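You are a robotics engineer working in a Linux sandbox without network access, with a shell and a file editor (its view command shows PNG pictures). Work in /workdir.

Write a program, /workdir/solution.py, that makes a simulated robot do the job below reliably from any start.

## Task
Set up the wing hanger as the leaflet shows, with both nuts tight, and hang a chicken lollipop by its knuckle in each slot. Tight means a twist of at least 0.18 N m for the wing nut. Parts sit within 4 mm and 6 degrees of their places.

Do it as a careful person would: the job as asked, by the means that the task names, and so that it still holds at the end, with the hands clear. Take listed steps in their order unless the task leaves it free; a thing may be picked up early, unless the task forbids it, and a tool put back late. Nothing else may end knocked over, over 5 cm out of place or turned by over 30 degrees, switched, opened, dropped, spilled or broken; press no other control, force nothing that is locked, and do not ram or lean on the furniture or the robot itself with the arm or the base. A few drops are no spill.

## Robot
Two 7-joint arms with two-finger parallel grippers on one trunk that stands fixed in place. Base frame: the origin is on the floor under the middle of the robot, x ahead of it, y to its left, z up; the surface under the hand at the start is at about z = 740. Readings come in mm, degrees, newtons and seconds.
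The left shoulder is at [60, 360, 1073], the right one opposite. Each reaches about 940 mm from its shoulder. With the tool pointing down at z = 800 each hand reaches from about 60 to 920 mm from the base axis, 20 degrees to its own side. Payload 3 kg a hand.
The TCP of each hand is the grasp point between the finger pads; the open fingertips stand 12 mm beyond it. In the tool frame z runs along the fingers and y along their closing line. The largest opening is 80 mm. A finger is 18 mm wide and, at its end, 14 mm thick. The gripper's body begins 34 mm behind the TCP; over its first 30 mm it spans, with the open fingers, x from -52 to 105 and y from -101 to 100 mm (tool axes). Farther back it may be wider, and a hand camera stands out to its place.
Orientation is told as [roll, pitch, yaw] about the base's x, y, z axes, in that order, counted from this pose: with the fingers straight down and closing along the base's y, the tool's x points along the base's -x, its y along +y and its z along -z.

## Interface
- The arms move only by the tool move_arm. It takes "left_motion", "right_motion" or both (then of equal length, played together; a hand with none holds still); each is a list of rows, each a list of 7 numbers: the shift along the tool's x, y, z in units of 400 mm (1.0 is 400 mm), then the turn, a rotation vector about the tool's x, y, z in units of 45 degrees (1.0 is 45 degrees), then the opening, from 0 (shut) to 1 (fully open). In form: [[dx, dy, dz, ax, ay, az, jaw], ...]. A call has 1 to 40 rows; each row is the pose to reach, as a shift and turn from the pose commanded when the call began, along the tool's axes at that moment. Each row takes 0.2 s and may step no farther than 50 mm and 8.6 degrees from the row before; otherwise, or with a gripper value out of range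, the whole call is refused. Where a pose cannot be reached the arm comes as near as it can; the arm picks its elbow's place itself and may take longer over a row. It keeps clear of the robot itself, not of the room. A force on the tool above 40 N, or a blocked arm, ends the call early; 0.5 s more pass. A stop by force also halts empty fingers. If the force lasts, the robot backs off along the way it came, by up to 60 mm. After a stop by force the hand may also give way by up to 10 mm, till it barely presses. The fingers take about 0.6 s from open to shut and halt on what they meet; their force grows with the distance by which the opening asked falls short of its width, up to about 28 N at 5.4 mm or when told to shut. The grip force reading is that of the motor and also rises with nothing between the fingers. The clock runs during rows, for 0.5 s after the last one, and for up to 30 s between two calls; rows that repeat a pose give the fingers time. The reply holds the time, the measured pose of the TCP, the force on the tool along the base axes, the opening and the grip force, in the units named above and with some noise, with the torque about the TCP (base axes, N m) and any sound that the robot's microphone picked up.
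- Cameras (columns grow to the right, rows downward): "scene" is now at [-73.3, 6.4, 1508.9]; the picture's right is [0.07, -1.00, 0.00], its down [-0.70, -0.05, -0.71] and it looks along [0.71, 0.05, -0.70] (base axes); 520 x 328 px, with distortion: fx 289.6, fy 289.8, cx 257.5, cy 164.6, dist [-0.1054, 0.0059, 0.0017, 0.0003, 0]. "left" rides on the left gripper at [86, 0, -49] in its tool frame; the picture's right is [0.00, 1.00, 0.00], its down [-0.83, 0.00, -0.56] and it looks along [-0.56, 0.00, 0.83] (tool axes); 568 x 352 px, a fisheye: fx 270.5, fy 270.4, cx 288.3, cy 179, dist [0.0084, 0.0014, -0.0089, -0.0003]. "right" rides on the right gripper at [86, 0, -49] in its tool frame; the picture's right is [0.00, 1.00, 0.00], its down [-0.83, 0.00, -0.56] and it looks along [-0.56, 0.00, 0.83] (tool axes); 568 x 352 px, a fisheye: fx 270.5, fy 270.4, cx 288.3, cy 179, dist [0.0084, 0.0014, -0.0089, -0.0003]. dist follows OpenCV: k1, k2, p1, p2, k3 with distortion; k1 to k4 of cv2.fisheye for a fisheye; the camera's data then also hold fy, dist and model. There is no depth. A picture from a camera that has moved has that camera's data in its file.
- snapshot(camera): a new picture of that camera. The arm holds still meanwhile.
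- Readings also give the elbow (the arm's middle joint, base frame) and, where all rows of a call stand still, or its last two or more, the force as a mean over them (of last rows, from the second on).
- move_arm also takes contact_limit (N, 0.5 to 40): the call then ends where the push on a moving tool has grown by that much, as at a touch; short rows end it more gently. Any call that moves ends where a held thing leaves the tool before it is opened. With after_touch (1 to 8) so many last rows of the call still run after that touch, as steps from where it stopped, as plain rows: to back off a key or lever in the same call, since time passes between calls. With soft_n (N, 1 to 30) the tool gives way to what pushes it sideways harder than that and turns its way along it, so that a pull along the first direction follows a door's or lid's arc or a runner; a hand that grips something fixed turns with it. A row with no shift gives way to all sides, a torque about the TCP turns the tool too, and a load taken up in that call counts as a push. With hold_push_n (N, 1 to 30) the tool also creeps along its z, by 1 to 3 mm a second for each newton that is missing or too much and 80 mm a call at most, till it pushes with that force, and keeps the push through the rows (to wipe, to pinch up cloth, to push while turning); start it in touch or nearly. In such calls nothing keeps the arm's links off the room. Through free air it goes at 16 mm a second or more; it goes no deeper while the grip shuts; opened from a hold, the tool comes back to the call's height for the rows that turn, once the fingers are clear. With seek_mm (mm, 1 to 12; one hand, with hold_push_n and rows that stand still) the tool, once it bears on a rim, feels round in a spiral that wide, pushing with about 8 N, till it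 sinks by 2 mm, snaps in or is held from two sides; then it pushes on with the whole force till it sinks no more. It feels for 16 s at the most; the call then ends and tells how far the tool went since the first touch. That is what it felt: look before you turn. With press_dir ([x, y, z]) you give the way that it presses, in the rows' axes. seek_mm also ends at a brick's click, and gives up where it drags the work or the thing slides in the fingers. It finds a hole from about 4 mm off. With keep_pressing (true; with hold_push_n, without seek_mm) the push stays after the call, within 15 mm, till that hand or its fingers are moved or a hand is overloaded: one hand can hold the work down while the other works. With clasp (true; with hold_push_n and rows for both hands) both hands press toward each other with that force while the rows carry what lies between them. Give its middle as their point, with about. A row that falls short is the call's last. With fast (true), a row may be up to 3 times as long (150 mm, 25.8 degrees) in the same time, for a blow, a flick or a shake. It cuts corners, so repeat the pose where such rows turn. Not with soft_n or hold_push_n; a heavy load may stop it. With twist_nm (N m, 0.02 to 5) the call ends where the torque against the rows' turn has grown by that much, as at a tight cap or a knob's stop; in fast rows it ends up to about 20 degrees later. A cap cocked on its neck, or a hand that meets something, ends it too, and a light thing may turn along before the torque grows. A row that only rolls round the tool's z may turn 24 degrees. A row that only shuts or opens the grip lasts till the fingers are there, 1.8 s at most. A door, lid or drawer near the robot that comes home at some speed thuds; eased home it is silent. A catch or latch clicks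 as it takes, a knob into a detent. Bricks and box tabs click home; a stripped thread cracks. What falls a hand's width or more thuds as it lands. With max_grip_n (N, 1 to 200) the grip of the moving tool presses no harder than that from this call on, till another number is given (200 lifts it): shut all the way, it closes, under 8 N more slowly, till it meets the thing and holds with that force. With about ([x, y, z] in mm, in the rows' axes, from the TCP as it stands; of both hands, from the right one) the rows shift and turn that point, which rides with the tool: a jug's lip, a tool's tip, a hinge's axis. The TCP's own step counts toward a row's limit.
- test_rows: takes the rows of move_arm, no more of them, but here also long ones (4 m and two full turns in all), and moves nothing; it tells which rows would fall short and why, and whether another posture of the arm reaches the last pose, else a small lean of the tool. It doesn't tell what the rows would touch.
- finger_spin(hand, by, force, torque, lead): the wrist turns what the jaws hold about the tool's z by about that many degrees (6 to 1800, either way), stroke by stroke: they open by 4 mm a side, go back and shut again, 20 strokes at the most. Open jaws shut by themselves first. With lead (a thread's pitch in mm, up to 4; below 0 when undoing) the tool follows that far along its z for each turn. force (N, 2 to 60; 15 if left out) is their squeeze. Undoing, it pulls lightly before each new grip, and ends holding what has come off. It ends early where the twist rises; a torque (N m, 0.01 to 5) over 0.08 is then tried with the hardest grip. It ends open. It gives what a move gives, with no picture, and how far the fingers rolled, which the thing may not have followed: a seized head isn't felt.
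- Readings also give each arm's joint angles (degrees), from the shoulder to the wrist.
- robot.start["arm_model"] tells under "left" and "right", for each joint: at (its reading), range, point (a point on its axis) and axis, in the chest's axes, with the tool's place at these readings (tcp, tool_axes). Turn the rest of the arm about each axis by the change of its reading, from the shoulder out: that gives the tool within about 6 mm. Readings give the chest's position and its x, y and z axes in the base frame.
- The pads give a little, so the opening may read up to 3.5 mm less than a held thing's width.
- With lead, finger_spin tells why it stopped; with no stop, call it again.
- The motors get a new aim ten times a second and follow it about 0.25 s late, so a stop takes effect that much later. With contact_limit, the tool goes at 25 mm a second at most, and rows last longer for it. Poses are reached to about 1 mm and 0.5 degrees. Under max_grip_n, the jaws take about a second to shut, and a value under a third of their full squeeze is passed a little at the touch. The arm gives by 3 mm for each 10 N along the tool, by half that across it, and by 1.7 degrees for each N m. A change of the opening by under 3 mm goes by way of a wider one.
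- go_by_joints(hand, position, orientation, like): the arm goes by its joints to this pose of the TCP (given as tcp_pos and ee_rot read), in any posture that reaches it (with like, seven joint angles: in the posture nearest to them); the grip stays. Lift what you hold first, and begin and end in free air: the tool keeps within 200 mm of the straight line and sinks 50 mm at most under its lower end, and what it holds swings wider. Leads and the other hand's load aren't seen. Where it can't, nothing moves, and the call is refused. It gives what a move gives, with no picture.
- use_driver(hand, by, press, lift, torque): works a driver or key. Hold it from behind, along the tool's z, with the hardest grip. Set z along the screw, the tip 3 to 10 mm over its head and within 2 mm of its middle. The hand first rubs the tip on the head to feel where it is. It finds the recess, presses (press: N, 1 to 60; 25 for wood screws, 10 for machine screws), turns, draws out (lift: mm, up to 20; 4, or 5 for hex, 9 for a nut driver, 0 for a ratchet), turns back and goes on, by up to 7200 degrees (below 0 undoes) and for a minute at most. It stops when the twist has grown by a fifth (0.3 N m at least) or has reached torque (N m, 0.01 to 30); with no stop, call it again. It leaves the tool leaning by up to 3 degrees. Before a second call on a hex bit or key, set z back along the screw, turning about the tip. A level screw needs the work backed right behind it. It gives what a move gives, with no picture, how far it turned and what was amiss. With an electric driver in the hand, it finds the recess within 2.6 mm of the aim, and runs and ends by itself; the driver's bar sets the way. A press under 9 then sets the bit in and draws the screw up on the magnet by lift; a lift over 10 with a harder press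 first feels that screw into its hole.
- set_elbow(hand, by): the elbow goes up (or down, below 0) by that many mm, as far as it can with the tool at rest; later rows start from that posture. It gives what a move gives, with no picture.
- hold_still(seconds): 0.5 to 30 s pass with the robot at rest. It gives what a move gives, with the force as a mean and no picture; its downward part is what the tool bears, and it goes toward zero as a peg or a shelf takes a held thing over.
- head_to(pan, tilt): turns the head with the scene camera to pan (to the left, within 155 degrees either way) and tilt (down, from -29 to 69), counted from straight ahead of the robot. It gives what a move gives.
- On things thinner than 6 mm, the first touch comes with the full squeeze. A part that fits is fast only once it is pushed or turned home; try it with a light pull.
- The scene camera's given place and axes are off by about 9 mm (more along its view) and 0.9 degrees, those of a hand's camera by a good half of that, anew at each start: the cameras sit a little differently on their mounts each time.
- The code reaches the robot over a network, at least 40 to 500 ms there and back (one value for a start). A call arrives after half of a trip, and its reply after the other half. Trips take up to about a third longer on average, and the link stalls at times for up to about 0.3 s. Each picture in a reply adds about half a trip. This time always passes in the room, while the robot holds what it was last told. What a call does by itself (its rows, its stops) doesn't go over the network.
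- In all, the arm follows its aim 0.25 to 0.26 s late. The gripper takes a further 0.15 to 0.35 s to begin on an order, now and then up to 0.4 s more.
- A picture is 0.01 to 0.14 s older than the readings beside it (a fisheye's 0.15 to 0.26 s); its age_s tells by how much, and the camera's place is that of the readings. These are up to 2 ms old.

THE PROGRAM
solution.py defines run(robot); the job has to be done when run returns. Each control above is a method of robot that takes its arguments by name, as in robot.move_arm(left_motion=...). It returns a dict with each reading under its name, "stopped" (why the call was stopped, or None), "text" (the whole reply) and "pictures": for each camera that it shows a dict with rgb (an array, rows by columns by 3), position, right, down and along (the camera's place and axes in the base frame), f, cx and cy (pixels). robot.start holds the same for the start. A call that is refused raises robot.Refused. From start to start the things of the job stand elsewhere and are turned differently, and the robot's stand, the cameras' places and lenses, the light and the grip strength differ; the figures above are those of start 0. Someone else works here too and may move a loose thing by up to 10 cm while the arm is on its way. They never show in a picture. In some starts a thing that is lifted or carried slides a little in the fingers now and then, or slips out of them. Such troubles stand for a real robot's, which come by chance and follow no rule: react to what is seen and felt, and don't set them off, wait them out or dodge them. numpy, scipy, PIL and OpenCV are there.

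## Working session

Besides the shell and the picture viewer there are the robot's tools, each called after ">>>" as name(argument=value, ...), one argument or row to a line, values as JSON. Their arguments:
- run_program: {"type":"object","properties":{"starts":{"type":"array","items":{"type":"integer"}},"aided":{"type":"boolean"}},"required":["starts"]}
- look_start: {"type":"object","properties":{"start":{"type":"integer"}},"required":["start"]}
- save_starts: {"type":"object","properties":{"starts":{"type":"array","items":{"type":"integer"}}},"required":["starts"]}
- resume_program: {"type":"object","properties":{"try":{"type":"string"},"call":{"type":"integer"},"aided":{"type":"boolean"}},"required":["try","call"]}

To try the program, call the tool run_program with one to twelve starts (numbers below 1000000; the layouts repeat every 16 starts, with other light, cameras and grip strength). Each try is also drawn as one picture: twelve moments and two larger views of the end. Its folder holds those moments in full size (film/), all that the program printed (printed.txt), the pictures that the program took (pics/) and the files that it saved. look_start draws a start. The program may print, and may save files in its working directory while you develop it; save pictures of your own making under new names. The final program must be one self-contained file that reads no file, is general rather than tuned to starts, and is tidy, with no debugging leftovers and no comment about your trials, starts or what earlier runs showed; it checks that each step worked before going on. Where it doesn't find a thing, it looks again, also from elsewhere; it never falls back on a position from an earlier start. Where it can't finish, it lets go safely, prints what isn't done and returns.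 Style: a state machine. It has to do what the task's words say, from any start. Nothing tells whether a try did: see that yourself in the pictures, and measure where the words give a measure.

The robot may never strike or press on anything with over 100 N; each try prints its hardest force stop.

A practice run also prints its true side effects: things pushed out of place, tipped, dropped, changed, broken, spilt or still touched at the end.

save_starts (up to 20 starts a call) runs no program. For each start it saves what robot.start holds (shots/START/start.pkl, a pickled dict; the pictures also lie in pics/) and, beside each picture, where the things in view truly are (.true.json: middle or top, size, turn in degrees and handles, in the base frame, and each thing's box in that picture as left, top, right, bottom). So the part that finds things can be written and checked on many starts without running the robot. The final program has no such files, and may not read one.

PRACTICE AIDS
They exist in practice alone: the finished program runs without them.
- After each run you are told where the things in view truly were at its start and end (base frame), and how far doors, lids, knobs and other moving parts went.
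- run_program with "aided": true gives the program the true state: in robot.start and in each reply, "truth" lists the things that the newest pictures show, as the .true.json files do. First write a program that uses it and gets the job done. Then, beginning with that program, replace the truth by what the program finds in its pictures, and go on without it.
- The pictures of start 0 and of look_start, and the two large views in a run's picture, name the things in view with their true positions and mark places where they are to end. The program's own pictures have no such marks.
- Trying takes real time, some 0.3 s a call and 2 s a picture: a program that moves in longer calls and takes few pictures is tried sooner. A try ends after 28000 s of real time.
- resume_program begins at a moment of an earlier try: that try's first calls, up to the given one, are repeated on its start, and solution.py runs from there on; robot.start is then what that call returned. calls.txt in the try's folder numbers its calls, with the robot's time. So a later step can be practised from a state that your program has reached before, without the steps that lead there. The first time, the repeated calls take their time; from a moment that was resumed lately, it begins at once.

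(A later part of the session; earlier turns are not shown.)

>>> run_program(
  starts=[34,36,37,42,44,45,46,47,33,35,38,40],
  aided=true,
)

```text
start 34: the program ran to its end; ended at 342 s after 155 calls; force stops 0; side effects: none; picture: runs/019_start34/film.png
truly, at the start (base frame, mm): hanger post middle [635.0, 175.0, 808.0], turned -90.0 degrees; hanger post middle [705.0, 175.0, 808.0], turned -90.0 degrees; slotted rail middle [522.0, -42.0, 761.0], turned 86.0 degrees; chicken lollipop middle [501.0, -444.0, 782.0], turned -100.0 degrees; chicken lollipop middle [605.0, -512.0, 754.0], turned -36.0 degrees; chicken lollipop middle [653.0, -350.0, 796.0], turned -90.0 degrees; chicken lollipop middle [902.0, -427.0, 754.0], turned -38.0 degrees; chicken lollipop middle [519.0, -280.0, 796.0], turned -90.0 degrees; chicken lollipop middle [586.0, -280.0, 796.0], turned -90.0 degrees; chicken lollipop middle [648.0, -222.0, 792.0], turned -172.0 degrees; chicken lollipop middle [706.0, -283.0, 796.0], turned 172.0 degrees; wing nut middle [514.0, 159.0, 760.0], turned -160.0 degrees; wing nut middle [461.0, 263.0, 760.0], turned 24.0 degrees; steel dish middle [620.0, -315.0, 756.0], turned -90.0 degrees; yellow prep board middle [620.0, -40.0, 755.0], turned -90.0 degrees; drip pan middle [680.0, -40.0, 766.0], turned -90.0 degrees
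truly, at the end (base frame, mm): hanger post middle [635.0, 175.0, 808.0], turned -90.0 degrees; hanger post middle [705.0, 175.0, 808.0], turned -90.0 degrees; slotted rail middle [522.0, -42.0, 761.0], turned 86.0 degrees; chicken lollipop middle [501.0, -444.0, 782.0], turned -100.0 degrees; chicken lollipop middle [605.0, -512.0, 754.0], turned -36.0 degrees; chicken lollipop middle [653.0, -350.0, 796.0], turned -90.0 degrees; chicken lollipop middle [540.0, 291.0, 764.0], turned 3.0 degrees; chicken lollipop middle [520.0, -280.0, 796.0], turned -90.0 degrees; chicken lollipop middle [587.0, -280.0, 796.0], turned -90.0 degrees; chicken lollipop middle [648.0, -222.0, 792.0], turned -172.0 degrees; chicken lollipop middle [706.0, -283.0, 796.0], turned 172.0 degrees; wing nut middle [514.0, 159.0, 760.0], turned -160.0 degrees; wing nut middle [461.0, 263.0, 760.0], turned 24.0 degrees; steel dish middle [620.0, -315.0, 756.0], turned -90.0 degrees; yellow prep board middle [620.0, -40.0, 755.0], turned -90.0 degrees
undone ['the right post', 'the left post'] setbacks 6

start 36: the program ran to its end; ended at 175 s after 76 calls; force stops 0; side effects: none; picture: runs/019_start36/film.png
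truly, at the start (base frame, mm): hanger post middle [685.0, 125.0, 808.0], turned -90.0 degrees; hanger post middle [755.0, 125.0, 808.0], turned -90.0 degrees; slotted rail middle [580.0, -50.0, 761.0], turned -90.0 degrees; chicken lollipop middle [575.0, -389.0, 796.0], turned 99.0 degrees; chicken lollipop middle [599.0, -555.0, 754.0], turned -5.0 degrees; chicken lollipop middle [716.0, -401.0, 796.0], turned 0.0 degrees; chicken lollipop middle [771.0, -400.0, 796.0], turned -90.0 degrees; chicken lollipop middle [490.0, -309.0, 782.0], turned 28.0 degrees; chicken lollipop middle [637.0, -330.0, 796.0], turned -90.0 degrees; chicken lollipop middle [704.0, -330.0, 796.0], turned -90.0 degrees; chicken lollipop middle [771.0, -330.0, 796.0], turned -90.0 degrees; wing nut middle [538.0, 131.0, 760.0], turned -65.0 degrees; wing nut middle [583.0, 172.0, 760.0], turned 145.0 degrees; steel dish middle [670.0, -365.0, 756.0], turned -90.0 degrees; yellow prep board middle [670.0, -90.0, 755.0], turned -90.0 degrees; drip pan middle [730.0, -90.0, 766.0], turned -90.0 degrees
truly, at the end (base frame, mm): hanger post middle [685.0, 125.0, 808.0], turned -90.0 degrees; hanger post middle [755.0, 125.0, 808.0], turned -90.0 degrees; slotted rail middle [580.0, -50.0, 761.0], turned -90.0 degrees; chicken lollipop middle [575.0, -389.0, 796.0], turned 99.0 degrees; chicken lollipop middle [599.0, -555.0, 754.0], turned -5.0 degrees; chicken lollipop middle [716.0, -401.0, 796.0], turned 0.0 degrees; chicken lollipop middle [771.0, -400.0, 796.0], turned -90.0 degrees; chicken lollipop middle [490.0, -309.0, 782.0], turned 28.0 degrees; chicken lollipop middle [637.0, -330.0, 796.0], turned -90.0 degrees; chicken lollipop middle [704.0, -330.0, 796.0], turned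 -90.0 degrees; chicken lollipop middle [771.0, -330.0, 796.0], turned -90.0 degrees; wing nut middle [538.0, 131.0, 760.0], turned -65.0 degrees; wing nut middle [583.0, 172.0, 760.0], turned 145.0 degrees; steel dish middle [670.0, -365.0, 756.0], turned -90.0 degrees
undone ['the right post', 'the left post'] setbacks 1

start 37: the program ran to its end; ended at 291 s after 136 calls; force stops 0; side effects: none; picture: runs/019_start37/film.png
truly, at the start (base frame, mm): hanger post middle [535.0, 275.0, 808.0], turned -90.0 degrees; hanger post middle [605.0, 275.0, 808.0], turned -90.0 degrees; slotted rail middle [393.0, 52.0, 761.0], turned -109.0 degrees; chicken lollipop middle [421.0, -402.0, 754.0], turned 9.0 degrees; chicken lollipop middle [538.0, -345.0, 782.0], turned -106.0 degrees; chicken lollipop middle [581.0, -239.0, 796.0], turned 27.0 degrees; chicken lollipop middle [597.0, -311.0, 792.0], turned -63.0 degrees; chicken lollipop middle [407.0, -165.0, 796.0], turned -107.0 degrees; chicken lollipop middle [486.0, -180.0, 796.0], turned -90.0 degrees; chicken lollipop middle [553.0, -180.0, 796.0], turned -90.0 degrees; chicken lollipop middle [620.0, -180.0, 796.0], turned -90.0 degrees; wing nut middle [468.0, 302.0, 760.0], turned 73.0 degrees; wing nut middle [465.0, 392.0, 760.0], turned -55.0 degrees; yellow prep board middle [520.0, 60.0, 755.0], turned -90.0 degrees; steel dish middle [520.0, -215.0, 756.0], turned -90.0 degrees; drip pan middle [580.0, 60.0, 766.0], turned -90.0 degrees
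truly, at the end (base frame, mm): hanger post middle [535.0, 275.0, 808.0], turned -90.0 degrees; hanger post middle [605.0, 275.0, 808.0], turned -90.0 degrees; slotted rail middle [393.0, 52.0, 761.0], turned -109.0 degrees; chicken lollipop middle [422.0, 240.0, 764.0], turned -84.0 degrees; chicken lollipop middle [538.0, -345.0, 782.0], turned -106.0 degrees; chicken lollipop middle [581.0, -239.0, 796.0], turned 27.0 degrees; chicken lollipop middle [597.0, -311.0, 792.0], turned -63.0 degrees; chicken lollipop middle [407.0, -165.0, 796.0], turned -107.0 degrees; chicken lollipop middle [486.0, -180.0, 796.0], turned -90.0 degrees; chicken lollipop middle [553.0, -180.0, 796.0], turned -90.0 degrees; chicken lollipop middle [620.0, -180.0, 796.0], turned -90.0 degrees; wing nut middle [468.0, 302.0, 760.0], turned 73.0 degrees; wing nut middle [465.0, 392.0, 760.0], turned -55.0 degrees; steel dish middle [520.0, -215.0, 756.0], turned -90.0 degrees; yellow drumette middle [670.0, -449.0, 759.0], turned -2.0 degrees; brown drumette middle [670.0, -388.0, 758.0], turned -176.0 degrees
undone ['the right post', 'the left post'] setbacks 18

start 42: the program ran to its end; ended at 255 s after 159 calls; force stops 0; side effects: none; picture: runs/019_start42/film.png
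truly, at the start (base frame, mm): hanger post middle [535.0, 275.0, 808.0], turned -90.0 degrees; hanger post middle [605.0, 275.0, 808.0], turned -90.0 degrees; slotted rail middle [430.0, 100.0, 761.0], turned -90.0 degrees; chicken lollipop middle [412.0, -308.0, 792.0], turned 8.0 degrees; chicken lollipop middle [499.0, -310.0, 792.0], turned 12.0 degrees; chicken lollipop middle [588.0, -398.0, 754.0], turned 137.0 degrees; chicken lollipop middle [621.0, -250.0, 796.0], turned -90.0 degrees; chicken lollipop middle [420.0, -180.0, 796.0], turned -90.0 degrees; chicken lollipop middle [487.0, -180.0, 796.0], turned -90.0 degrees; chicken lollipop middle [559.0, -222.0, 796.0], turned 87.0 degrees; chicken lollipop middle [621.0, -180.0, 796.0], turned -90.0 degrees; wing nut middle [393.0, 307.0, 760.0], turned -79.0 degrees; wing nut middle [455.0, 339.0, 760.0], turned -159.0 degrees; steel dish middle [520.0, -215.0, 756.0], turned -90.0 degrees; drip pan middle [580.0, 60.0, 766.0], turned -90.0 degrees; brown drumette middle [670.0, -388.0, 758.0], turned -176.0 degrees
truly, at the end (base frame, mm): hanger post middle [535.0, 275.0, 808.0], turned -90.0 degrees; hanger post middle [605.0, 275.0, 808.0], turned -90.0 degrees; slotted rail middle [430.0, 100.0, 761.0], turned -90.0 degrees; chicken lollipop middle [412.0, -308.0, 792.0], turned 8.0 degrees; chicken lollipop middle [499.0, -310.0, 792.0], turned 12.0 degrees; chicken lollipop middle [439.0, 288.0, 764.0], turned 66.0 degrees; chicken lollipop middle [621.0, -250.0, 796.0], turned -90.0 degrees; chicken lollipop middle [420.0, -180.0, 796.0], turned -90.0 degrees; chicken lollipop middle [487.0, -180.0, 796.0], turned -90.0 degrees; chicken lollipop middle [559.0, -222.0, 796.0], turned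 87.0 degrees; chicken lollipop middle [621.0, -180.0, 796.0], turned -90.0 degrees; wing nut middle [393.0, 307.0, 760.0], turned -79.0 degrees; wing nut middle [455.0, 339.0, 760.0], turned -159.0 degrees; steel dish middle [520.0, -215.0, 756.0], turned -90.0 degrees; yellow drumette middle [671.0, -449.0, 759.0], turned -2.0 degrees; brown drumette middle [670.0, -388.0, 758.0], turned -176.0 degrees
undone ['the right post', 'the left post'] setbacks 40

start 44: the program ran to its end; ended at 257 s after 124 calls; force stops 0; side effects: none; picture: runs/019_start44/film.png
truly, at the start (base frame, mm): hanger post middle [535.0, 225.0, 808.0], turned -90.0 degrees; hanger post middle [605.0, 225.0, 808.0], turned -90.0 degrees; slotted rail middle [430.0, 50.0, 761.0], turned -90.0 degrees; chicken lollipop middle [428.0, -282.0, 796.0], turned 95.0 degrees; chicken lollipop middle [487.0, -300.0, 796.0], turned -90.0 degrees; chicken lollipop middle [554.0, -300.0, 796.0], turned -90.0 degrees; chicken lollipop middle [544.0, -427.0, 754.0], turned -158.0 degrees; chicken lollipop middle [397.0, -146.0, 792.0], turned -119.0 degrees; chicken lollipop middle [475.0, -149.0, 792.0], turned -49.0 degrees; chicken lollipop middle [541.0, -247.0, 796.0], turned -17.0 degrees; chicken lollipop middle [633.0, -248.0, 796.0], turned -167.0 degrees; wing nut middle [388.0, 258.0, 760.0], turned -74.0 degrees; wing nut middle [350.0, 363.0, 750.0], turned 124.0 degrees; steel dish middle [520.0, -265.0, 756.0], turned -90.0 degrees; leaflet middle [812.0, 99.0, 873.0], turned -93.0 degrees; brown drumette middle [670.0, -438.0, 758.0], turned -176.0 degrees
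truly, at the end (base frame, mm): hanger post middle [535.0, 225.0, 808.0], turned -90.0 degrees; hanger post middle [605.0, 225.0, 808.0], turned -90.0 degrees; slotted rail middle [430.0, 50.0, 761.0], turned -90.0 degrees; chicken lollipop middle [428.0, -282.0, 796.0], turned 95.0 degrees; chicken lollipop middle [487.0, -300.0, 796.0], turned -90.0 degrees; chicken lollipop middle [554.0, -300.0, 796.0], turned -90.0 degrees; chicken lollipop middle [409.0, 346.0, 792.0], turned 125.0 degrees; chicken lollipop middle [397.0, -146.0, 792.0], turned -119.0 degrees; chicken lollipop middle [475.0, -149.0, 792.0], turned -49.0 degrees; chicken lollipop middle [541.0, -247.0, 796.0], turned -17.0 degrees; chicken lollipop middle [633.0, -248.0, 796.0], turned -167.0 degrees; wing nut middle [388.0, 258.0, 760.0], turned -74.0 degrees; wing nut middle [350.0, 363.0, 750.0], turned 124.0 degrees; steel dish middle [520.0, -265.0, 756.0], turned -90.0 degrees; yellow drumette middle [670.0, -499.0, 759.0], turned -2.0 degrees; brown drumette middle [670.0, -438.0, 758.0], turned -176.0 degrees
undone ['the right post', 'the left post'] setbacks 1

start 45: the program ran to its end; ended at 292 s after 117 calls; force stops 0; side effects: none; picture: runs/019_start45/film.png
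truly, at the start (base frame, mm): hanger post middle [685.0, 175.0, 808.0], turned -90.0 degrees; hanger post middle [755.0, 175.0, 808.0], turned -90.0 degrees; slotted rail middle [580.0, 0.0, 761.0], turned -90.0 degrees; chicken lollipop middle [573.0, -370.0, 796.0], turned 146.0 degrees; chicken lollipop middle [573.0, -519.0, 754.0], turned -20.0 degrees; chicken lollipop middle [678.0, -410.0, 792.0], turned -55.0 degrees; chicken lollipop middle [778.0, -418.0, 792.0], turned -87.0 degrees; chicken lollipop middle [570.0, -280.0, 796.0], turned -90.0 degrees; chicken lollipop middle [636.0, -305.0, 796.0], turned -178.0 degrees; chicken lollipop middle [695.0, -344.0, 796.0], turned 106.0 degrees; chicken lollipop middle [788.0, -298.0, 796.0], turned -111.0 degrees; wing nut middle [559.0, 170.0, 760.0], turned -152.0 degrees; wing nut middle [619.0, 301.0, 760.0], turned 35.0 degrees; steel dish middle [670.0, -315.0, 756.0], turned -90.0 degrees; yellow prep board middle [670.0, -40.0, 755.0], turned -90.0 degrees; drip pan middle [730.0, -40.0, 766.0], turned -90.0 degrees
truly, at the end (base frame, mm): hanger post middle [685.0, 175.0, 808.0], turned -90.0 degrees; hanger post middle [755.0, 175.0, 808.0], turned -90.0 degrees; slotted rail middle [580.0, 0.0, 761.0], turned -90.0 degrees; chicken lollipop middle [573.0, -370.0, 796.0], turned 146.0 degrees; chicken lollipop middle [563.0, 253.0, 792.0], turned 12.0 degrees; chicken lollipop middle [678.0, -410.0, 792.0], turned -55.0 degrees; chicken lollipop middle [778.0, -418.0, 792.0], turned -87.0 degrees; chicken lollipop middle [570.0, -280.0, 796.0], turned -90.0 degrees; chicken lollipop middle [636.0, -305.0, 796.0], turned -178.0 degrees; chicken lollipop middle [695.0, -344.0, 796.0],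 turned 106.0 degrees; chicken lollipop middle [788.0, -298.0, 796.0], turned -111.0 degrees; wing nut middle [559.0, 170.0, 760.0], turned -152.0 degrees; wing nut middle [619.0, 301.0, 760.0], turned 35.0 degrees; steel dish middle [670.0, -315.0, 756.0], turned -90.0 degrees
undone ['the right post', 'the left post'] setbacks 4

start 46: the program ran to its end; ended at 205 s after 95 calls; force stops 0; side effects: none; picture: runs/019_start46/film.png
truly, at the start (base frame, mm): hanger post middle [635.0, 225.0, 808.0], turned -90.0 degrees; hanger post middle [705.0, 225.0, 808.0], turned -90.0 degrees; slotted rail middle [530.0, 50.0, 761.0], turned -90.0 degrees; chicken lollipop middle [503.0, -295.0, 796.0], turned 85.0 degrees; chicken lollipop middle [561.0, -367.0, 792.0], turned -112.0 degrees; chicken lollipop middle [667.0, -394.0, 782.0], turned -155.0 degrees; chicken lollipop middle [749.0, -358.0, 792.0], turned -34.0 degrees; chicken lollipop middle [512.0, -170.0, 792.0], turned -100.0 degrees; chicken lollipop middle [600.0, -272.0, 796.0], turned -178.0 degrees; chicken lollipop middle [654.0, -230.0, 796.0], turned -90.0 degrees; chicken lollipop middle [866.0, -235.0, 754.0], turned 93.0 degrees; wing nut middle [443.0, 223.0, 747.0], turned 89.0 degrees; wing nut middle [461.0, 373.0, 760.0], turned 110.0 degrees; steel dish middle [620.0, -265.0, 756.0], turned -90.0 degrees; yellow prep board middle [620.0, 10.0, 755.0], turned -90.0 degrees; drip pan middle [680.0, 10.0, 766.0], turned -90.0 degrees
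truly, at the end (base frame, mm): hanger post middle [635.0, 225.0, 808.0], turned -90.0 degrees; hanger post middle [705.0, 225.0, 808.0], turned -90.0 degrees; slotted rail middle [530.0, 50.0, 761.0], turned -90.0 degrees; chicken lollipop middle [503.0, -295.0, 796.0], turned 85.0 degrees; chicken lollipop middle [561.0, -367.0, 792.0], turned -112.0 degrees; chicken lollipop middle [667.0, -394.0, 782.0], turned -155.0 degrees; chicken lollipop middle [749.0, -358.0, 792.0], turned -34.0 degrees; chicken lollipop middle [512.0, -170.0, 792.0], turned -100.0 degrees; chicken lollipop middle [600.0, -272.0, 796.0], turned -178.0 degrees; chicken lollipop middle [654.0, -230.0, 796.0], turned -90.0 degrees; chicken lollipop middle [510.0, 262.0, 764.0], turned -179.0 degrees; wing nut middle [443.0, 223.0, 747.0], turned 89.0 degrees; wing nut middle [461.0, 373.0, 760.0], turned 110.0 degrees; steel dish middle [620.0, -265.0, 756.0], turned -90.0 degrees
undone ['the right post', 'the left post'] setbacks 1

start 47: the program ran to its end; ended at 231 s after 106 calls; force stops 0; side effects: none; picture: runs/019_start47/film.png
truly, at the start (base frame, mm): hanger post middle [635.0, 325.0, 808.0], turned -90.0 degrees; hanger post middle [705.0, 325.0, 808.0], turned -90.0 degrees; slotted rail middle [534.0, 246.0, 761.0], turned -99.0 degrees; chicken lollipop middle [520.0, -200.0, 796.0], turned -90.0 degrees; chicken lollipop middle [587.0, -200.0, 796.0], turned -90.0 degrees; chicken lollipop middle [654.0, -200.0, 796.0], turned -90.0 degrees; chicken lollipop middle [872.0, -184.0, 754.0], turned -79.0 degrees; chicken lollipop middle [516.0, -110.0, 796.0], turned 95.0 degrees; chicken lollipop middle [618.0, -68.0, 792.0], turned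 81.0 degrees; chicken lollipop middle [654.0, -130.0, 796.0], turned -90.0 degrees; chicken lollipop middle [721.0, -130.0, 796.0], turned -90.0 degrees; wing nut middle [488.0, 427.0, 760.0], turned 32.0 degrees; wing nut middle [544.0, 506.0, 747.0], turned 174.0 degrees; steel dish middle [620.0, -165.0, 756.0], turned -90.0 degrees; brown drumette middle [770.0, -338.0, 758.0], turned -176.0 degrees; yellow drumette middle [770.0, -399.0, 759.0], turned -2.0 degrees
truly, at the end (base frame, mm): hanger post middle [635.0, 325.0, 808.0], turned -90.0 degrees; hanger post middle [705.0, 325.0, 808.0], turned -90.0 degrees; slotted rail middle [534.0, 246.0, 761.0], turned -99.0 degrees; chicken lollipop middle [520.0, -200.0, 796.0], turned -90.0 degrees; chicken lollipop middle [587.0, -200.0, 796.0], turned -90.0 degrees; chicken lollipop middle [654.0, -200.0, 796.0], turned -90.0 degrees; chicken lollipop middle [508.0, 45.0, 792.0], turned 125.0 degrees; chicken lollipop middle [516.0, -110.0, 796.0], turned 95.0 degrees; chicken lollipop middle [618.0, -68.0, 792.0], turned 81.0 degrees; chicken lollipop middle [654.0, -130.0, 796.0], turned -90.0 degrees; chicken lollipop middle [721.0, -130.0, 796.0], turned -90.0 degrees; wing nut middle [488.0, 427.0, 760.0], turned 32.0 degrees; wing nut middle [544.0, 506.0, 747.0], turned 174.0 degrees
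undone ['the right post', 'the left post'] setbacks 0

start 33: the program ran to its end; ended at 797 s after 306 calls; force stops 0; side effects: none; picture: runs/019_start33/film.png
truly, at the start (base frame, mm): hanger post middle [535.0, 225.0, 808.0], turned -90.0 degrees; hanger post middle [605.0, 225.0, 808.0], turned -90.0 degrees; slotted rail middle [394.0, 15.0, 761.0], turned -97.0 degrees; chicken lollipop middle [465.0, -393.0, 782.0], turned -35.0 degrees; chicken lollipop middle [485.0, -317.0, 796.0], turned -55.0 degrees; chicken lollipop middle [553.0, -300.0, 796.0], turned -90.0 degrees; chicken lollipop middle [623.0, -319.0, 796.0], turned 67.0 degrees; chicken lollipop middle [438.0, -235.0, 796.0], turned -74.0 degrees; chicken lollipop middle [496.0, -210.0, 796.0], turned 170.0 degrees; chicken lollipop middle [548.0, -245.0, 796.0], turned -87.0 degrees; chicken lollipop middle [569.0, -171.0, 792.0], turned -2.0 degrees; wing nut middle [361.0, 237.0, 760.0], turned -62.0 degrees; wing nut middle [381.0, 292.0, 760.0], turned -83.0 degrees; steel dish middle [520.0, -265.0, 756.0], turned -90.0 degrees; yellow prep board middle [520.0, 10.0, 755.0], turned -90.0 degrees; drip pan middle [580.0, 10.0, 766.0], turned -90.0 degrees
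truly, at the end (base frame, mm): hanger post middle [580.0, -115.0, 812.0], turned -90.0 degrees; hanger post middle [580.0, 135.0, 812.0], turned -90.0 degrees; slotted rail middle [482.0, 13.0, 772.0], turned -93.0 degrees; chicken lollipop middle [465.0, -393.0, 782.0], turned -35.0 degrees; chicken lollipop middle [485.0, -317.0, 796.0], turned -55.0 degrees; chicken lollipop middle [554.0, -300.0, 796.0], turned -90.0 degrees; chicken lollipop middle [623.0, -319.0, 796.0], turned 67.0 degrees; chicken lollipop middle [438.0, -235.0, 796.0], turned -74.0 degrees; chicken lollipop middle [496.0, -210.0, 796.0], turned 170.0 degrees; chicken lollipop middle [548.0, -245.0, 796.0], turned -87.0 degrees; chicken lollipop middle [569.0, -171.0, 792.0], turned -2.0 degrees; wing nut middle [361.0, 237.0, 760.0], turned -62.0 degrees; wing nut middle [381.0, 292.0, 760.0], turned -83.0 degrees; steel dish middle [520.0, -265.0, 756.0], turned -90.0 degrees; yellow drumette middle [670.0, -499.0, 759.0], turned -2.0 degrees; brown drumette middle [670.0, -438.0, 758.0], turned -176.0 degrees
undone ['the rail', 'the right wing nut'] setbacks 6

start 35: the program ran to its end; ended at 1136 s after 305 calls; force stops 0; side effects: none; picture: runs/019_start35/film.png
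truly, at the start (base frame, mm): hanger post middle [685.0, 225.0, 808.0], turned -90.0 degrees; hanger post middle [755.0, 225.0, 808.0], turned -90.0 degrees; slotted rail middle [580.0, 50.0, 761.0], turned -90.0 degrees; chicken lollipop middle [574.0, -362.0, 792.0], turned -45.0 degrees; chicken lollipop middle [637.0, -300.0, 796.0], turned -90.0 degrees; chicken lollipop middle [715.0, -358.0, 792.0], turned -137.0 degrees; chicken lollipop middle [787.0, -360.0, 792.0], turned -78.0 degrees; chicken lollipop middle [570.0, -230.0, 796.0], turned -90.0 degrees; chicken lollipop middle [599.0, -156.0, 792.0], turned 171.0 degrees; chicken lollipop middle [684.0, -220.0, 796.0], turned 149.0 degrees; chicken lollipop middle [760.0, -272.0, 796.0], turned 150.0 degrees; wing nut middle [536.0, 263.0, 760.0], turned 1.0 degrees; wing nut middle [494.0, 287.0, 750.0], turned -83.0 degrees; steel dish middle [670.0, -265.0, 756.0], turned -90.0 degrees; yellow prep board middle [670.0, 10.0, 755.0], turned -90.0 degrees; drip pan middle [730.0, 10.0, 766.0], turned -90.0 degrees
truly, at the end (base frame, mm): hanger post middle [685.0, 225.0, 808.0], turned -90.0 degrees; hanger post middle [730.0, -115.0, 812.0], turned 0.0 degrees; slotted rail middle [580.0, 50.0, 761.0], turned -90.0 degrees; chicken lollipop middle [574.0, -362.0, 792.0], turned -45.0 degrees; chicken lollipop middle [637.0, -300.0, 796.0], turned -90.0 degrees; chicken lollipop middle [715.0, -358.0, 792.0], turned -137.0 degrees; chicken lollipop middle [787.0, -360.0, 792.0], turned -78.0 degrees; chicken lollipop middle [570.0, -230.0, 796.0], turned -90.0 degrees; chicken lollipop middle [599.0, -156.0, 792.0], turned 171.0 degrees; chicken lollipop middle [684.0, -220.0, 796.0], turned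 149.0 degrees; chicken lollipop middle [760.0, -272.0, 796.0], turned 150.0 degrees; wing nut middle [536.0, 263.0, 760.0], turned 1.0 degrees; wing nut middle [494.0, 287.0, 750.0], turned -83.0 degrees; steel dish middle [670.0, -265.0, 756.0], turned -90.0 degrees
undone ['the left post', 'the rail'] setbacks 8

start 38: the program ran to its end; ended at 1164 s after 302 calls; force stops 0; side effects: none; picture: runs/019_start38/film.png
truly, at the start (base frame, mm): hanger post middle [635.0, 175.0, 808.0], turned -90.0 degrees; hanger post middle [705.0, 175.0, 808.0], turned -90.0 degrees; slotted rail middle [530.0, 0.0, 761.0], turned -90.0 degrees; chicken lollipop middle [441.0, -334.0, 782.0], turned -8.0 degrees; chicken lollipop middle [580.0, -311.0, 796.0], turned 74.0 degrees; chicken lollipop middle [654.0, -350.0, 796.0], turned -90.0 degrees; chicken lollipop middle [721.0, -350.0, 796.0], turned -90.0 degrees; chicken lollipop middle [520.0, -280.0, 796.0], turned -90.0 degrees; chicken lollipop middle [573.0, -221.0, 792.0], turned 109.0 degrees; chicken lollipop middle [628.0, -212.0, 792.0], turned -80.0 degrees; chicken lollipop middle [721.0, -280.0, 796.0], turned -90.0 degrees; wing nut middle [471.0, 222.0, 760.0], turned -20.0 degrees; wing nut middle [469.0, 333.0, 760.0], turned -89.0 degrees; steel dish middle [620.0, -315.0, 756.0], turned -90.0 degrees; yellow prep board middle [620.0, -40.0, 755.0], turned -90.0 degrees; drip pan middle [680.0, -40.0, 766.0], turned -90.0 degrees
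truly, at the end (base frame, mm): hanger post middle [680.0, -165.0, 812.0], turned -90.0 degrees; hanger post middle [705.0, 175.0, 808.0], turned -90.0 degrees; slotted rail middle [530.0, 0.0, 761.0], turned -90.0 degrees; chicken lollipop middle [441.0, -334.0, 782.0], turned -8.0 degrees; chicken lollipop middle [580.0, -311.0, 796.0], turned 74.0 degrees; chicken lollipop middle [654.0, -350.0, 796.0], turned -90.0 degrees; chicken lollipop middle [721.0, -350.0, 796.0], turned -90.0 degrees; chicken lollipop middle [520.0, -280.0, 796.0], turned -90.0 degrees; chicken lollipop middle [573.0, -221.0, 792.0], turned 109.0 degrees; chicken lollipop middle [628.0, -212.0, 792.0], turned -80.0 degrees; chicken lollipop middle [721.0, -280.0, 796.0], turned -90.0 degrees; wing nut middle [471.0, 222.0, 760.0], turned -20.0 degrees; wing nut middle [469.0, 333.0, 760.0], turned -89.0 degrees; steel dish middle [620.0, -315.0, 756.0], turned -90.0 degrees
undone ['the left post', 'the rail'] setbacks 6

start 40: the program ran to its end; ended at 879 s after 221 calls; force stops 0; side effects: none; picture: runs/019_start40/film.png
truly, at the start (base frame, mm): hanger post middle [635.0, 275.0, 808.0], turned -90.0 degrees; hanger post middle [705.0, 275.0, 808.0], turned -90.0 degrees; slotted rail middle [530.0, 100.0, 761.0], turned -90.0 degrees; chicken lollipop middle [440.0, -234.0, 782.0], turned -1.0 degrees; chicken lollipop middle [587.0, -250.0, 796.0], turned -90.0 degrees; chicken lollipop middle [654.0, -250.0, 796.0], turned -90.0 degrees; chicken lollipop middle [734.0, -333.0, 788.0], turned -77.0 degrees; chicken lollipop middle [503.0, -206.0, 796.0], turned -179.0 degrees; chicken lollipop middle [587.0, -120.0, 792.0], turned 101.0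 degrees; chicken lollipop middle [654.0, -180.0, 796.0], turned -90.0 degrees; chicken lollipop middle [721.0, -180.0, 796.0], turned -90.0 degrees; wing nut middle [424.0, 278.0, 750.0], turned 81.0 degrees; wing nut middle [570.0, 381.0, 760.0], turned -168.0 degrees; steel dish middle [620.0, -215.0, 756.0], turned -90.0 degrees; yellow prep board middle [620.0, 60.0, 755.0], turned -90.0 degrees; brown drumette middle [770.0, -388.0, 758.0], turned -176.0 degrees
truly, at the end (base frame, mm): hanger post middle [656.0, 104.0, 812.0], turned -90.0 degrees; hanger post middle [680.0, -65.0, 812.0], turned -90.0 degrees; slotted rail middle [530.0, 100.0, 761.0], turned -90.0 degrees; chicken lollipop middle [440.0, -234.0, 782.0], turned -1.0 degrees; chicken lollipop middle [587.0, -250.0, 796.0], turned -90.0 degrees; chicken lollipop middle [654.0, -250.0, 796.0], turned -90.0 degrees; chicken lollipop middle [734.0, -333.0, 788.0], turned -78.0 degrees; chicken lollipop middle [503.0, -206.0, 796.0], turned -179.0 degrees; chicken lollipop middle [587.0, -120.0, 792.0], turned 101.0 degrees; chicken lollipop middle [654.0, -180.0, 796.0], turned -90.0 degrees; chicken lollipop middle [721.0, -180.0, 796.0], turned -90.0 degrees; wing nut middle [424.0, 278.0, 750.0], turned 81.0 degrees; wing nut middle [570.0, 381.0, 760.0], turned -168.0 degrees; steel dish middle [620.0, -215.0, 756.0], turned -90.0 degrees
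undone ['the left post', 'the rail'] setbacks 4
```

```bash
cd /workdir; for s in 34 36 37 42 44 45 46 47; do echo "== $s"; sed -n '/lollipop \[/,$p' runs/019_start$s/log.txt | sed 's/the lollipop in far slot 1//; s/; cmd now.*//; s/stopped in row//' | uniq | cut -c1-235 | head -$([ $s = 42 -o $s = 37 ] && echo 20 || echo 30); done
```

```text
== 34
   lollipop [(-32, -182, 1.22), (-93, -240, 1.2), (-160, -240, 1.17), (-179, -404, 1.1), (-26, -309, 1.22), (205, -405, 1.15, 'L48'), (26, -243, 1.13)]
MODE lolly [([605.0, -512.0, 754.0], 54.0), ([902.0, -427.0, 754.0], 52.0)]
167s [64] EXAMINE  
   score 1.19 err [0.9 -0.4 0.1] tilt 97/99
175s [68] PICK  right lay [888.0 -444.7 760.9 34.2 -24.0 0.0] > [545.3 271.2 772.1 75.1 -24.0 0.0] cost 39
   [73] 187s r [890.0, -445.4, 761.8] [0.1, -23.9, 33.8] F [-0.1, -0.5, 0.2] T [-0.02, 0.0, -0.02] gap 53.9 >> [' 6 (right hand): TOUCH
191s [76] SET_DOWN  
   [78] 203s r [542.5, 269.8, 772.8] [-0.5, -23.9, 75.4] F [-0.3, 0.0, 0.8] T [0.04, -0.01, 0.03] gap 35.7 >> [' 11 (right hand): TOUCH
207s [81] EXAMINE  
   score 1.01 err [0.7 0.9 1.4] tilt 99/99
218s [86] PICK  left stand [541.4 324.5 760.2 -91.2 -22.1 0.0] > [545.3 300.3 825.3 90.0 77.0 0.0] cost 6
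   [87] 225s l [542.6, 326.3, 853.3] [0.0, -22.2, -91.4] F [-0.8, 0.0, -0.2] T [0.02, 0.03, -0.01] gap 36.5 >> ['the left forearm leant on something, up to 26 N', ' 15 (left hand): the arm was blocked; cmd is n']
: the left arm stopped:  15 (left hand): the arm was blocked; the commanded pose is now the measured one
225s [87] RECOVER  
235s [94] EXAMINE  
   score 1.03 err [2.0 -0.2 -0.0] tilt 98/99
240s [98] PICK  left stand [542.9 323.4 758.8 -91.7 -22.0 0.0] > [545.3 300.3 825.3 90.0 77.0 0.0] cost 6
   [99] 246s l [533.6, 330.7, 862.1] [0.1, -10.8, -46.0] F [-1.1, 0.5, -0.3] T [0.02, 0.02, 0.01] gap 35.9 >> ['the left forearm leant on something, up to 33 N', ' 8 (left hand): the arm was blocked (forearm o']
: the left arm stopped:  8 (left hand): the arm was blocked (forearm on something outside); the commanded pose is now the measured one
246s [99] RECOVER  
255s [106] EXAMINE  
   score 1.03 err [2.7 -0.5 -0.9] tilt 98/99
260s [110] PICK  left stand [543.5 323.1 758.1 -91.3 -21.9 0.0] > [545.3 300.3 825.3 90.0 77.0 0.0] cost 6
   [111] 266s l [531.2, 331.2, 862.8] [0.0, -9.1, -39.4] F [-0.2, 0.0, -0.4] T [0.02, -0.01, 0.0] gap 36.5 >> ['the left forearm leant on something, up to 38 N', ' 7 (left hand): the arm was blocked (forearm o']
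: the left arm stopped:  7 (left hand): the arm was blocked (forearm on something outside); the commanded pose is now the measured one
266s [111] RECOVER  
275s [118] EXAMINE  
   score 1.04 err [0.6 0.7 0.8] tilt 98/99
281s [122] PICK  left stand [540.7 324.3 759.7 -90.1 -22.0 0.0] > [545.3 300.3 825.3 90.0 77.0 0.0] cost 6
   [123] 287s l [530.1, 332.6, 861.9] [0.3, -9.1, -37.5] F [0.1, 0.4, -0.7] T [-0.07, -0.03, 0.02] gap 35.8 >> ['the left forearm leant on something, up to 45 N', ' 7 (left hand): the arm was blocked (forearm o']
== 36
   lollipop [(-94, -240, 1.18), (-240, -219, 1.03), (-154, -299, 1.17), (-130, -440, 1.05, 'L-90'), (-14, -312, 1.18), (40, -310, 1.16), (40, -240, 1.13), (-26, -240, 1.07)]
MODE lolly [([599.0, -555.0, 754.0], 85.0)]
155s [64] EXAMINE  
: the lollipop is not where it was seen
162s [68] RECOVER  
no plan 0 7
171s [75] FINISH  
Not done: the right post, the left post, the rail, the right wing nut, the left wing nut, , the lollipop in far slot 2, the lollipop in far slot 3, the lollipop in far slot 4, the lollipop in near slot 1, the lollipop in near slot 2, t
END 175s calls 76 pics 33 setbacks 1
== 37
   lollipop [(-93, -240, 1.19), (-172, -225, 1.15), (-43, -404, 1.13), (-161, -438, 1.22, 'L-85'), (0, -300, 1.15), (16, -371, 1.09), (40, -240, 1.15), (-26, -240, 1.09)]
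MODE lolly [([421.0, -402.0, 754.0], 99.0)]
170s [64] EXAMINE  
   score 1.14 err [-1.4 -0.4 2.5] tilt 103/98
181s [68] PICK  right lay [416.8 -380.2 765.6 97.3 0.0 0.0] > [439.1 241.0 776.3 -0.1 0.0 -0.0] cost 28
198s [75] SET_DOWN  
   [77] 209s r [439.4, 241.4, 774.7] [-0.1, 0.1, 0.0] F [0.1, 0.5, 1.0] T [-0.01, 0.0, 0.03] gap 33.4 >> [' 12 (right hand): TOUCH
213s [80] EXAMINE  
   [81] 215s r [403.0, 275.4, 863.4] [-0.1, -0.1, -0.1] F [0.1, -0.3, -0.1] T [-0.01, -0.02, -0.02] gap 80.1 >> ['right hand out of reach, approached as far as the arm can: row 4 (row 4: the arm would meet the other arm; short by 14.0 
: the right arm stopped: out of reach
215s [81] RECOVER  
   [84] 219s r [402.8, 275.4, 864.6] [0.0, 0.0, 0.0] F [0.3, 0.7, -0.2] T [0.01, 0.0, 0.01] gap 80.1 >> ['right hand out of reach, approached as far as the arm can: row 2 (row 2: the arm would meet the other arm; short by 18.0 mm and 0
: the right arm stopped: out of reach
219s [84] RECOVER  
   [87] 223s r [402.8, 275.5, 864.5] [0.0, 0.0, 0.0] F [0.2, 0.1, -0.6] T [0.0, 0.0, 0.0] gap 80.1 >> ['right hand out of reach, approached as far as the arm can: row 2 (row 2: the arm would meet the other arm; short by 19.0 mm and 0.0
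: the right arm stopped: out of reach
223s [87] RECOVER  
   [90] 227s r [403.1, 275.4, 865.3] [0.0, 0.0, 0.0] F [-0.2, 0.1, -0.3] T [0.01, 0.02, -0.04] gap 80.1 >> ['right hand out of reach, approached as far as the arm can: row 2 (row 2: the arm would meet the other arm; short by 18.0 mm an
: the right arm stopped: out of reach
227s [90] RECOVER  
== 42
   lollipop [(-91, -239, 1.21), (-159, -239, 1.17), (-82, -370, 1.15), (-168, -368, 1.12), (-20, -282, 1.22), (40, -309, 1.2), (11, -433, 1.18, 'L-96'), (40, -239, 1.14)]
MODE lolly [([588.0, -398.0, 754.0], 227.0)]
146s [64] EXAMINE  
   score 1.18 err [1.2 0.9 -1.0] tilt 99/99
152s [68] PICK  right lay [591.4 -374.5 760.7 99.5 -36.0 0.0] > [437.7 399.5 771.7 15.1 -36.0 0.0] cost 45
   [73] 165s r [591.7, -374.9, 768.4] [0.1, -36.0, 99.6] F [0.8, -0.1, 0.2] T [-0.02, -0.01, 0.0] gap 53.9 >> [' 3 (right hand): TOUCH
169s [76] SET_DOWN  
   [77] 175s r [461.8, 292.4, 880.8] [0.0, -36.4, 26.9] F [0.5, 0.7, 0.6] T [-0.01, -0.04, 0.0] gap 35.2 >> ['right hand out of reach, approached as far as the arm can: row 27 (row 27: the arm would meet the other arm; short by 22.0 mm
: the right arm stopped: out of reach
175s [77] RECOVER  
   [79] 176s r [462.2, 292.1, 882.9] [-0.2, -36.3, 27.0] F [-0.6, 0.1, -0.2] T [-0.01, 0.01, 0.02] gap 35.2 >> ['right hand out of reach, approached as far as the arm can: row 1 (row 1: the arm would meet the other arm; short by 17.0 m
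: the right arm stopped: out of reach
176s [79] RECOVER  
   [81] 178s r [462.2, 292.1, 882.9] [-0.2, -36.3, 27.0] F [0.1, 0.7, 0.2] T [0.0, 0.0, 0.04] gap 35.2 >> ['right hand out of reach, approached as far as the arm can: row 1 (row 1: the arm would meet the other arm; short by 18.0 mm and
: the right arm stopped: out of reach
178s [81] RECOVER  
   [83] 180s r [462.2, 292.2, 882.9] [-0.2, -36.3, 27.0] F [1.4, -0.7, 0.0] T [-0.02, 0.02, 0.01] gap 35.2 >> ['right hand out of reach, approached as far as the arm can: row 1 (row 1: the arm would meet the other arm; short by 18.0 mm
: the right arm stopped: out of reach
180s [83] RECOVER  
   [85] 182s r [462.2, 292.1, 882.9] [-0.2, -36.3, 27.0] F [0.1, 0.5, -1.0] T [0.02, 0.0, 0.02] gap 35.2 >> ['right hand out of reach, approached as far as the arm can: row 1 (row 1: the arm would meet the other arm; short by 18.0 mm a
== 44
   lollipop [(-40, -256, 1.22), (-106, -158, 1.16), (-183, -155, 1.08), (-152, -292, 1.25), (-93, -309, 1.17), (-43, -413, 1.04, 'L-66'), (-26, -309, 1.19), (52, -257, 1.14)]
MODE lolly [([544.0, -427.0, 754.0], -68.0)]
149s [64] EXAMINE  
   score 1.05 err [1.4 0.9 -1.2] tilt 98/99
155s [68] PICK  right lay [537.5 -404.8 760.3 110.4 -12.0 0.0] > [474.6 310.2 772.0 -0.0 -12.0 -0.0] cost 37
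170s [75] SET_DOWN  
   [76] 176s r [490.7, 121.7, 871.7] [0.0, -11.8, 29.7] F [0.6, 4.4, 0.1] T [-0.28, -0.09, -0.04] gap 0.0 >> [' 22 (right hand): the held thing left the tool']
: the right arm stopped:  22 (right hand): the held thing left the tool; the commanded pose is now the measured one
176s [76] RECOVER  
187s [84] EXAMINE  
   score 1.10 err [2.9 -0.8 -1.9] tilt 92/90
191s [88] PICK  left lay [564.7 44.2 775.0 -7.6 0.0 0.0] > [474.9 350.2 772.1 -0.0 0.0 0.0] cost 24
203s [95] SET_DOWN  
   [97] 211s l [473.1, 351.0, 770.3] [0.0, 0.0, 0.3] F [0.1, -0.3, 0.0] T [0.02, 0.0, 0.0] gap 34.1 >> [' 12 (left hand): TOUCH
215s [100] EXAMINE  
   score 1.11 err [1.9 -0.7 0.6] tilt 96/98
218s [104] PICK  left stand [412.2 357.2 760.7 1.9 -19.8 0.0] > [410.7 350.2 825.2 90.0 77.0 0.0] cost 5
   [111] 231s l [411.5, 357.2, 764.7] [0.0, -19.7, 1.6] F [-0.9, 0.5, 1.4] T [0.02, 0.0, 0.02] gap 36.0 >> [' 5 (left hand): TOUCH
235s [114] SET_DOWN  
   [116] 243s l [410.9, 350.9, 824.0] [1.1, 77.1, 91.2] F [-0.3, 0.4, 0.8] T [0.01, -0.02, 0.02] gap 15.6 >> [' 11 (left hand): TOUCH
247s [119] EXAMINE  
   score 1.17 err [0.8 -0.3 1.7]
no plan 0 8
252s [123] FINISH  
Not done: the right post, the left post, the rail, the right wing nut, the left wing nut, , the lollipop in far slot 2, the lollipop in far slot 3, the lollipop in far slot 4, the lollipop in near slot 1, the lollipop in near slot 2, t
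END 257s calls 124 pics 42 setbacks 1
== 45
   lollipop [(-160, -240, 1.19), (-93, -265, 1.19), (-157, -330, 1.22), (-54, -371, 1.17), (-149, -457, 1.12, 'L-107'), (-35, -306, 1.21), (48, -379, 1.17), (58, -258, 1.12)]
MODE lolly [([573.0, -519.0, 754.0], 70.0)]
174s [64] EXAMINE  
   score 1.05 err [0.8 1.2 0.9] tilt 97/99
184s [68] PICK  right lay [580.6 -496.1 762.0 87.6 0.0 0.0] > [589.0 221.6 772.9 15.0 0.0 0.0] cost 36
204s [77] SET_DOWN  
   [79] 215s r [588.2, 222.5, 771.5] [0.0, 0.0, 15.2] F [0.3, -0.1, 0.6] T [0.01, 0.03, 0.01] gap 35.4 >> [' 12 (right hand): TOUCH
220s [82] EXAMINE  
   score 1.10 err [0.8 1.7 1.9] tilt 98/99
230s [87] PICK  left stand [531.1 224.5 761.0 0.3 -21.5 0.0] > [560.1 261.6 826.0 90.0 77.0 0.0] cost 8
   [92] 242s l [531.7, 224.2, 764.5] [0.1, -21.3, 0.5] F [-0.4, 0.0, 1.1] T [0.01, 0.03, 0.0] gap 35.7 >> [' 5 (left hand): TOUCH
246s [95] SET_DOWN  
   [96] 252s l [555.6, 255.7, 883.1] [-1.6, 66.7, 79.1] F [-0.1, -0.2, -0.1] T [-0.04, 0.01, 0.0] gap 15.9 >> ['the left forearm leant on something, up to 32 N', ' 20 (left hand): the arm was blocked (forearm ']
: the left arm stopped:  20 (left hand): the arm was blocked (forearm on something outside); the commanded pose is now the measured one
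252s [96] RECOVER  
255s [98] SET_DOWN  
   [99] 257s l [558.7, 260.8, 894.7] [-1.4, 73.7, 85.5] F [0.4, 0.4, -0.2] T [0.01, 0.02, -0.04] gap 15.9 >> ['the left forearm leant on something, up to 30 N', ' 3 (left hand): the arm was blocked (forearm o']
: the left arm stopped:  3 (left hand): the arm was blocked (forearm on something outside); the commanded pose is now the measured one
257s [99] RECOVER  
259s [101] SET_DOWN  
   [102] 261s l [559.2, 261.7, 885.5] [-0.9, 76.7, 88.9] F [-0.5, -0.4, -0.6] T [0.0, 0.01, 0.0] gap 15.9 >> ['the left forearm leant on something, up to 14 N', ' 4 (left hand): the arm was blocked; cmd is no']
: the left arm stopped:  4 (left hand): the arm was blocked; the commanded pose is now the measured one
261s [102] RECOVER  
   [103] 262s l [559.2, 261.6, 885.5] [-0.9, 76.7, 89.0] F [-0.2, 0.2, -1.0] T [-0.02, -0.03, -0.01] gap 15.9 >> ['the left forearm leant on something, up to 7 N']
   [104] 264s l [558.9, 260.9, 921.1] [-0.7, 76.7, 89.1] F [0.4, 0.4, -0.9] T [-0.02, 0.01, -0.02] gap 15.8 >> ['the left forearm leant on something, up to 10 N']
264s [104] SET_DOWN  
   [105] 266s l [560.4, 261.4, 879.4] [-1.5, 76.7, 88.2] F [-0.1, 0.1, -0.3] T [0.01, -0.01, 0.0] gap 15.8 >> ['the left forearm leant on something, up to 30 N', ' 5 (left hand): the arm was blocked (forearm o']
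: the left arm stopped:  5 (left hand): the arm was blocked (forearm on something outside); the commanded pose is now the measured one
266s [105] RECOVER  
269s [107] SET_DOWN  
== 46
   lollipop [(-79, -281, 1.23), (-25, -239, 1.22), (-167, -179, 1.11), (-175, -304, 1.2), (-13, -404, 1.11), (-118, -376, 1.11), (67, -366, 1.15), (159, -246, 1.07, 'L2')]
MODE lolly [([866.0, -235.0, 754.0], 183.0)]
151s [64] EXAMINE  
   score 1.14 err [-0.0 -0.6 -0.1] tilt 99/99
158s [68] PICK  right lay [843.3 -236.4 761.6 2.1 -12.0 0.0] > [510.3 241.2 772.4 89.8 -12.0 0.0] cost 42
173s [77] SET_DOWN  
   [79] 183s r [510.2, 241.0, 770.5] [0.2, -12.0, 89.8] F [0.9, -0.6, -0.7] T [0.04, 0.03, -0.02] gap 33.9 >> [' 12 (right hand): TOUCH
186s [82] EXAMINE  
: the lollipop is not where it was seen
195s [87] RECOVER  
no plan 0 7
203s [94] FINISH  
Not done: the right post, the left post, the rail, the right wing nut, the left wing nut, , the lollipop in far slot 2, the lollipop in far slot 3, the lollipop in far slot 4, the lollipop in near slot 1, the lollipop in near slot 2, t
END 205s calls 95 pics 36 setbacks 1
== 47
   lollipop [(-63, -177, 1.19), (-26, -239, 1.19), (-164, -220, 1.14), (-161, -310, 1.23), (-95, -309, 1.22), (-26, -309, 1.19), (166, -292, 1.09, 'L0'), (40, -239, 1.15)]
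MODE lolly [([872.0, -184.0, 754.0], 11.0)]
148s [64] EXAMINE  
   score 1.15 err [-2.0 0.1 1.9] tilt 97/98
155s [68] PICK  right lay [847.2 -183.3 762.9 43.4 -12.0 0.0] > [539.9 49.6 772.2 225.1 -12.0 0.0] cost 40
168s [75] SET_DOWN  
   [78] 179s r [540.2, 49.2, 771.7] [-0.2, -12.0, -135.0] F [0.4, -0.4, -0.1] T [0.02, 0.03, 0.02] gap 36.5 >> [' 11 (right hand): TOUCH
182s [81] EXAMINE  
   score 1.13 err [1.5 -0.6 0.8] tilt 97/98
194s [87] PICK  left stand [481.9 42.5 760.6 5.2 -20.3 0.0] > [510.9 49.6 825.4 90.0 77.0 0.0] cost 4
   [93] 204s l [483.0, 41.8, 764.6] [-0.3, -20.2, 5.0] F [0.4, 0.9, 1.1] T [0.02, 0.02, -0.03] gap 36.0 >> [' 5 (left hand): TOUCH
208s [96] SET_DOWN  
   [98] 216s l [509.3, 50.0, 823.3] [-0.6, 76.9, 89.5] F [0.1, 0.4, 0.4] T [0.01, -0.03, 0.01] gap 15.8 >> [' 12 (left hand): TOUCH
220s [101] EXAMINE  
   score 1.18 err [0.8 -0.9 0.3]
no plan 0 8
226s [105] FINISH  
Not done: the right post, the left post, the rail, the right wing nut, the left wing nut, , the lollipop in far slot 2, the lollipop in far slot 3, the lollipop in far slot 4, the lollipop in near slot 1, the lollipop in near slot 2, t
END 231s calls 106 pics 37 setbacks 0
```

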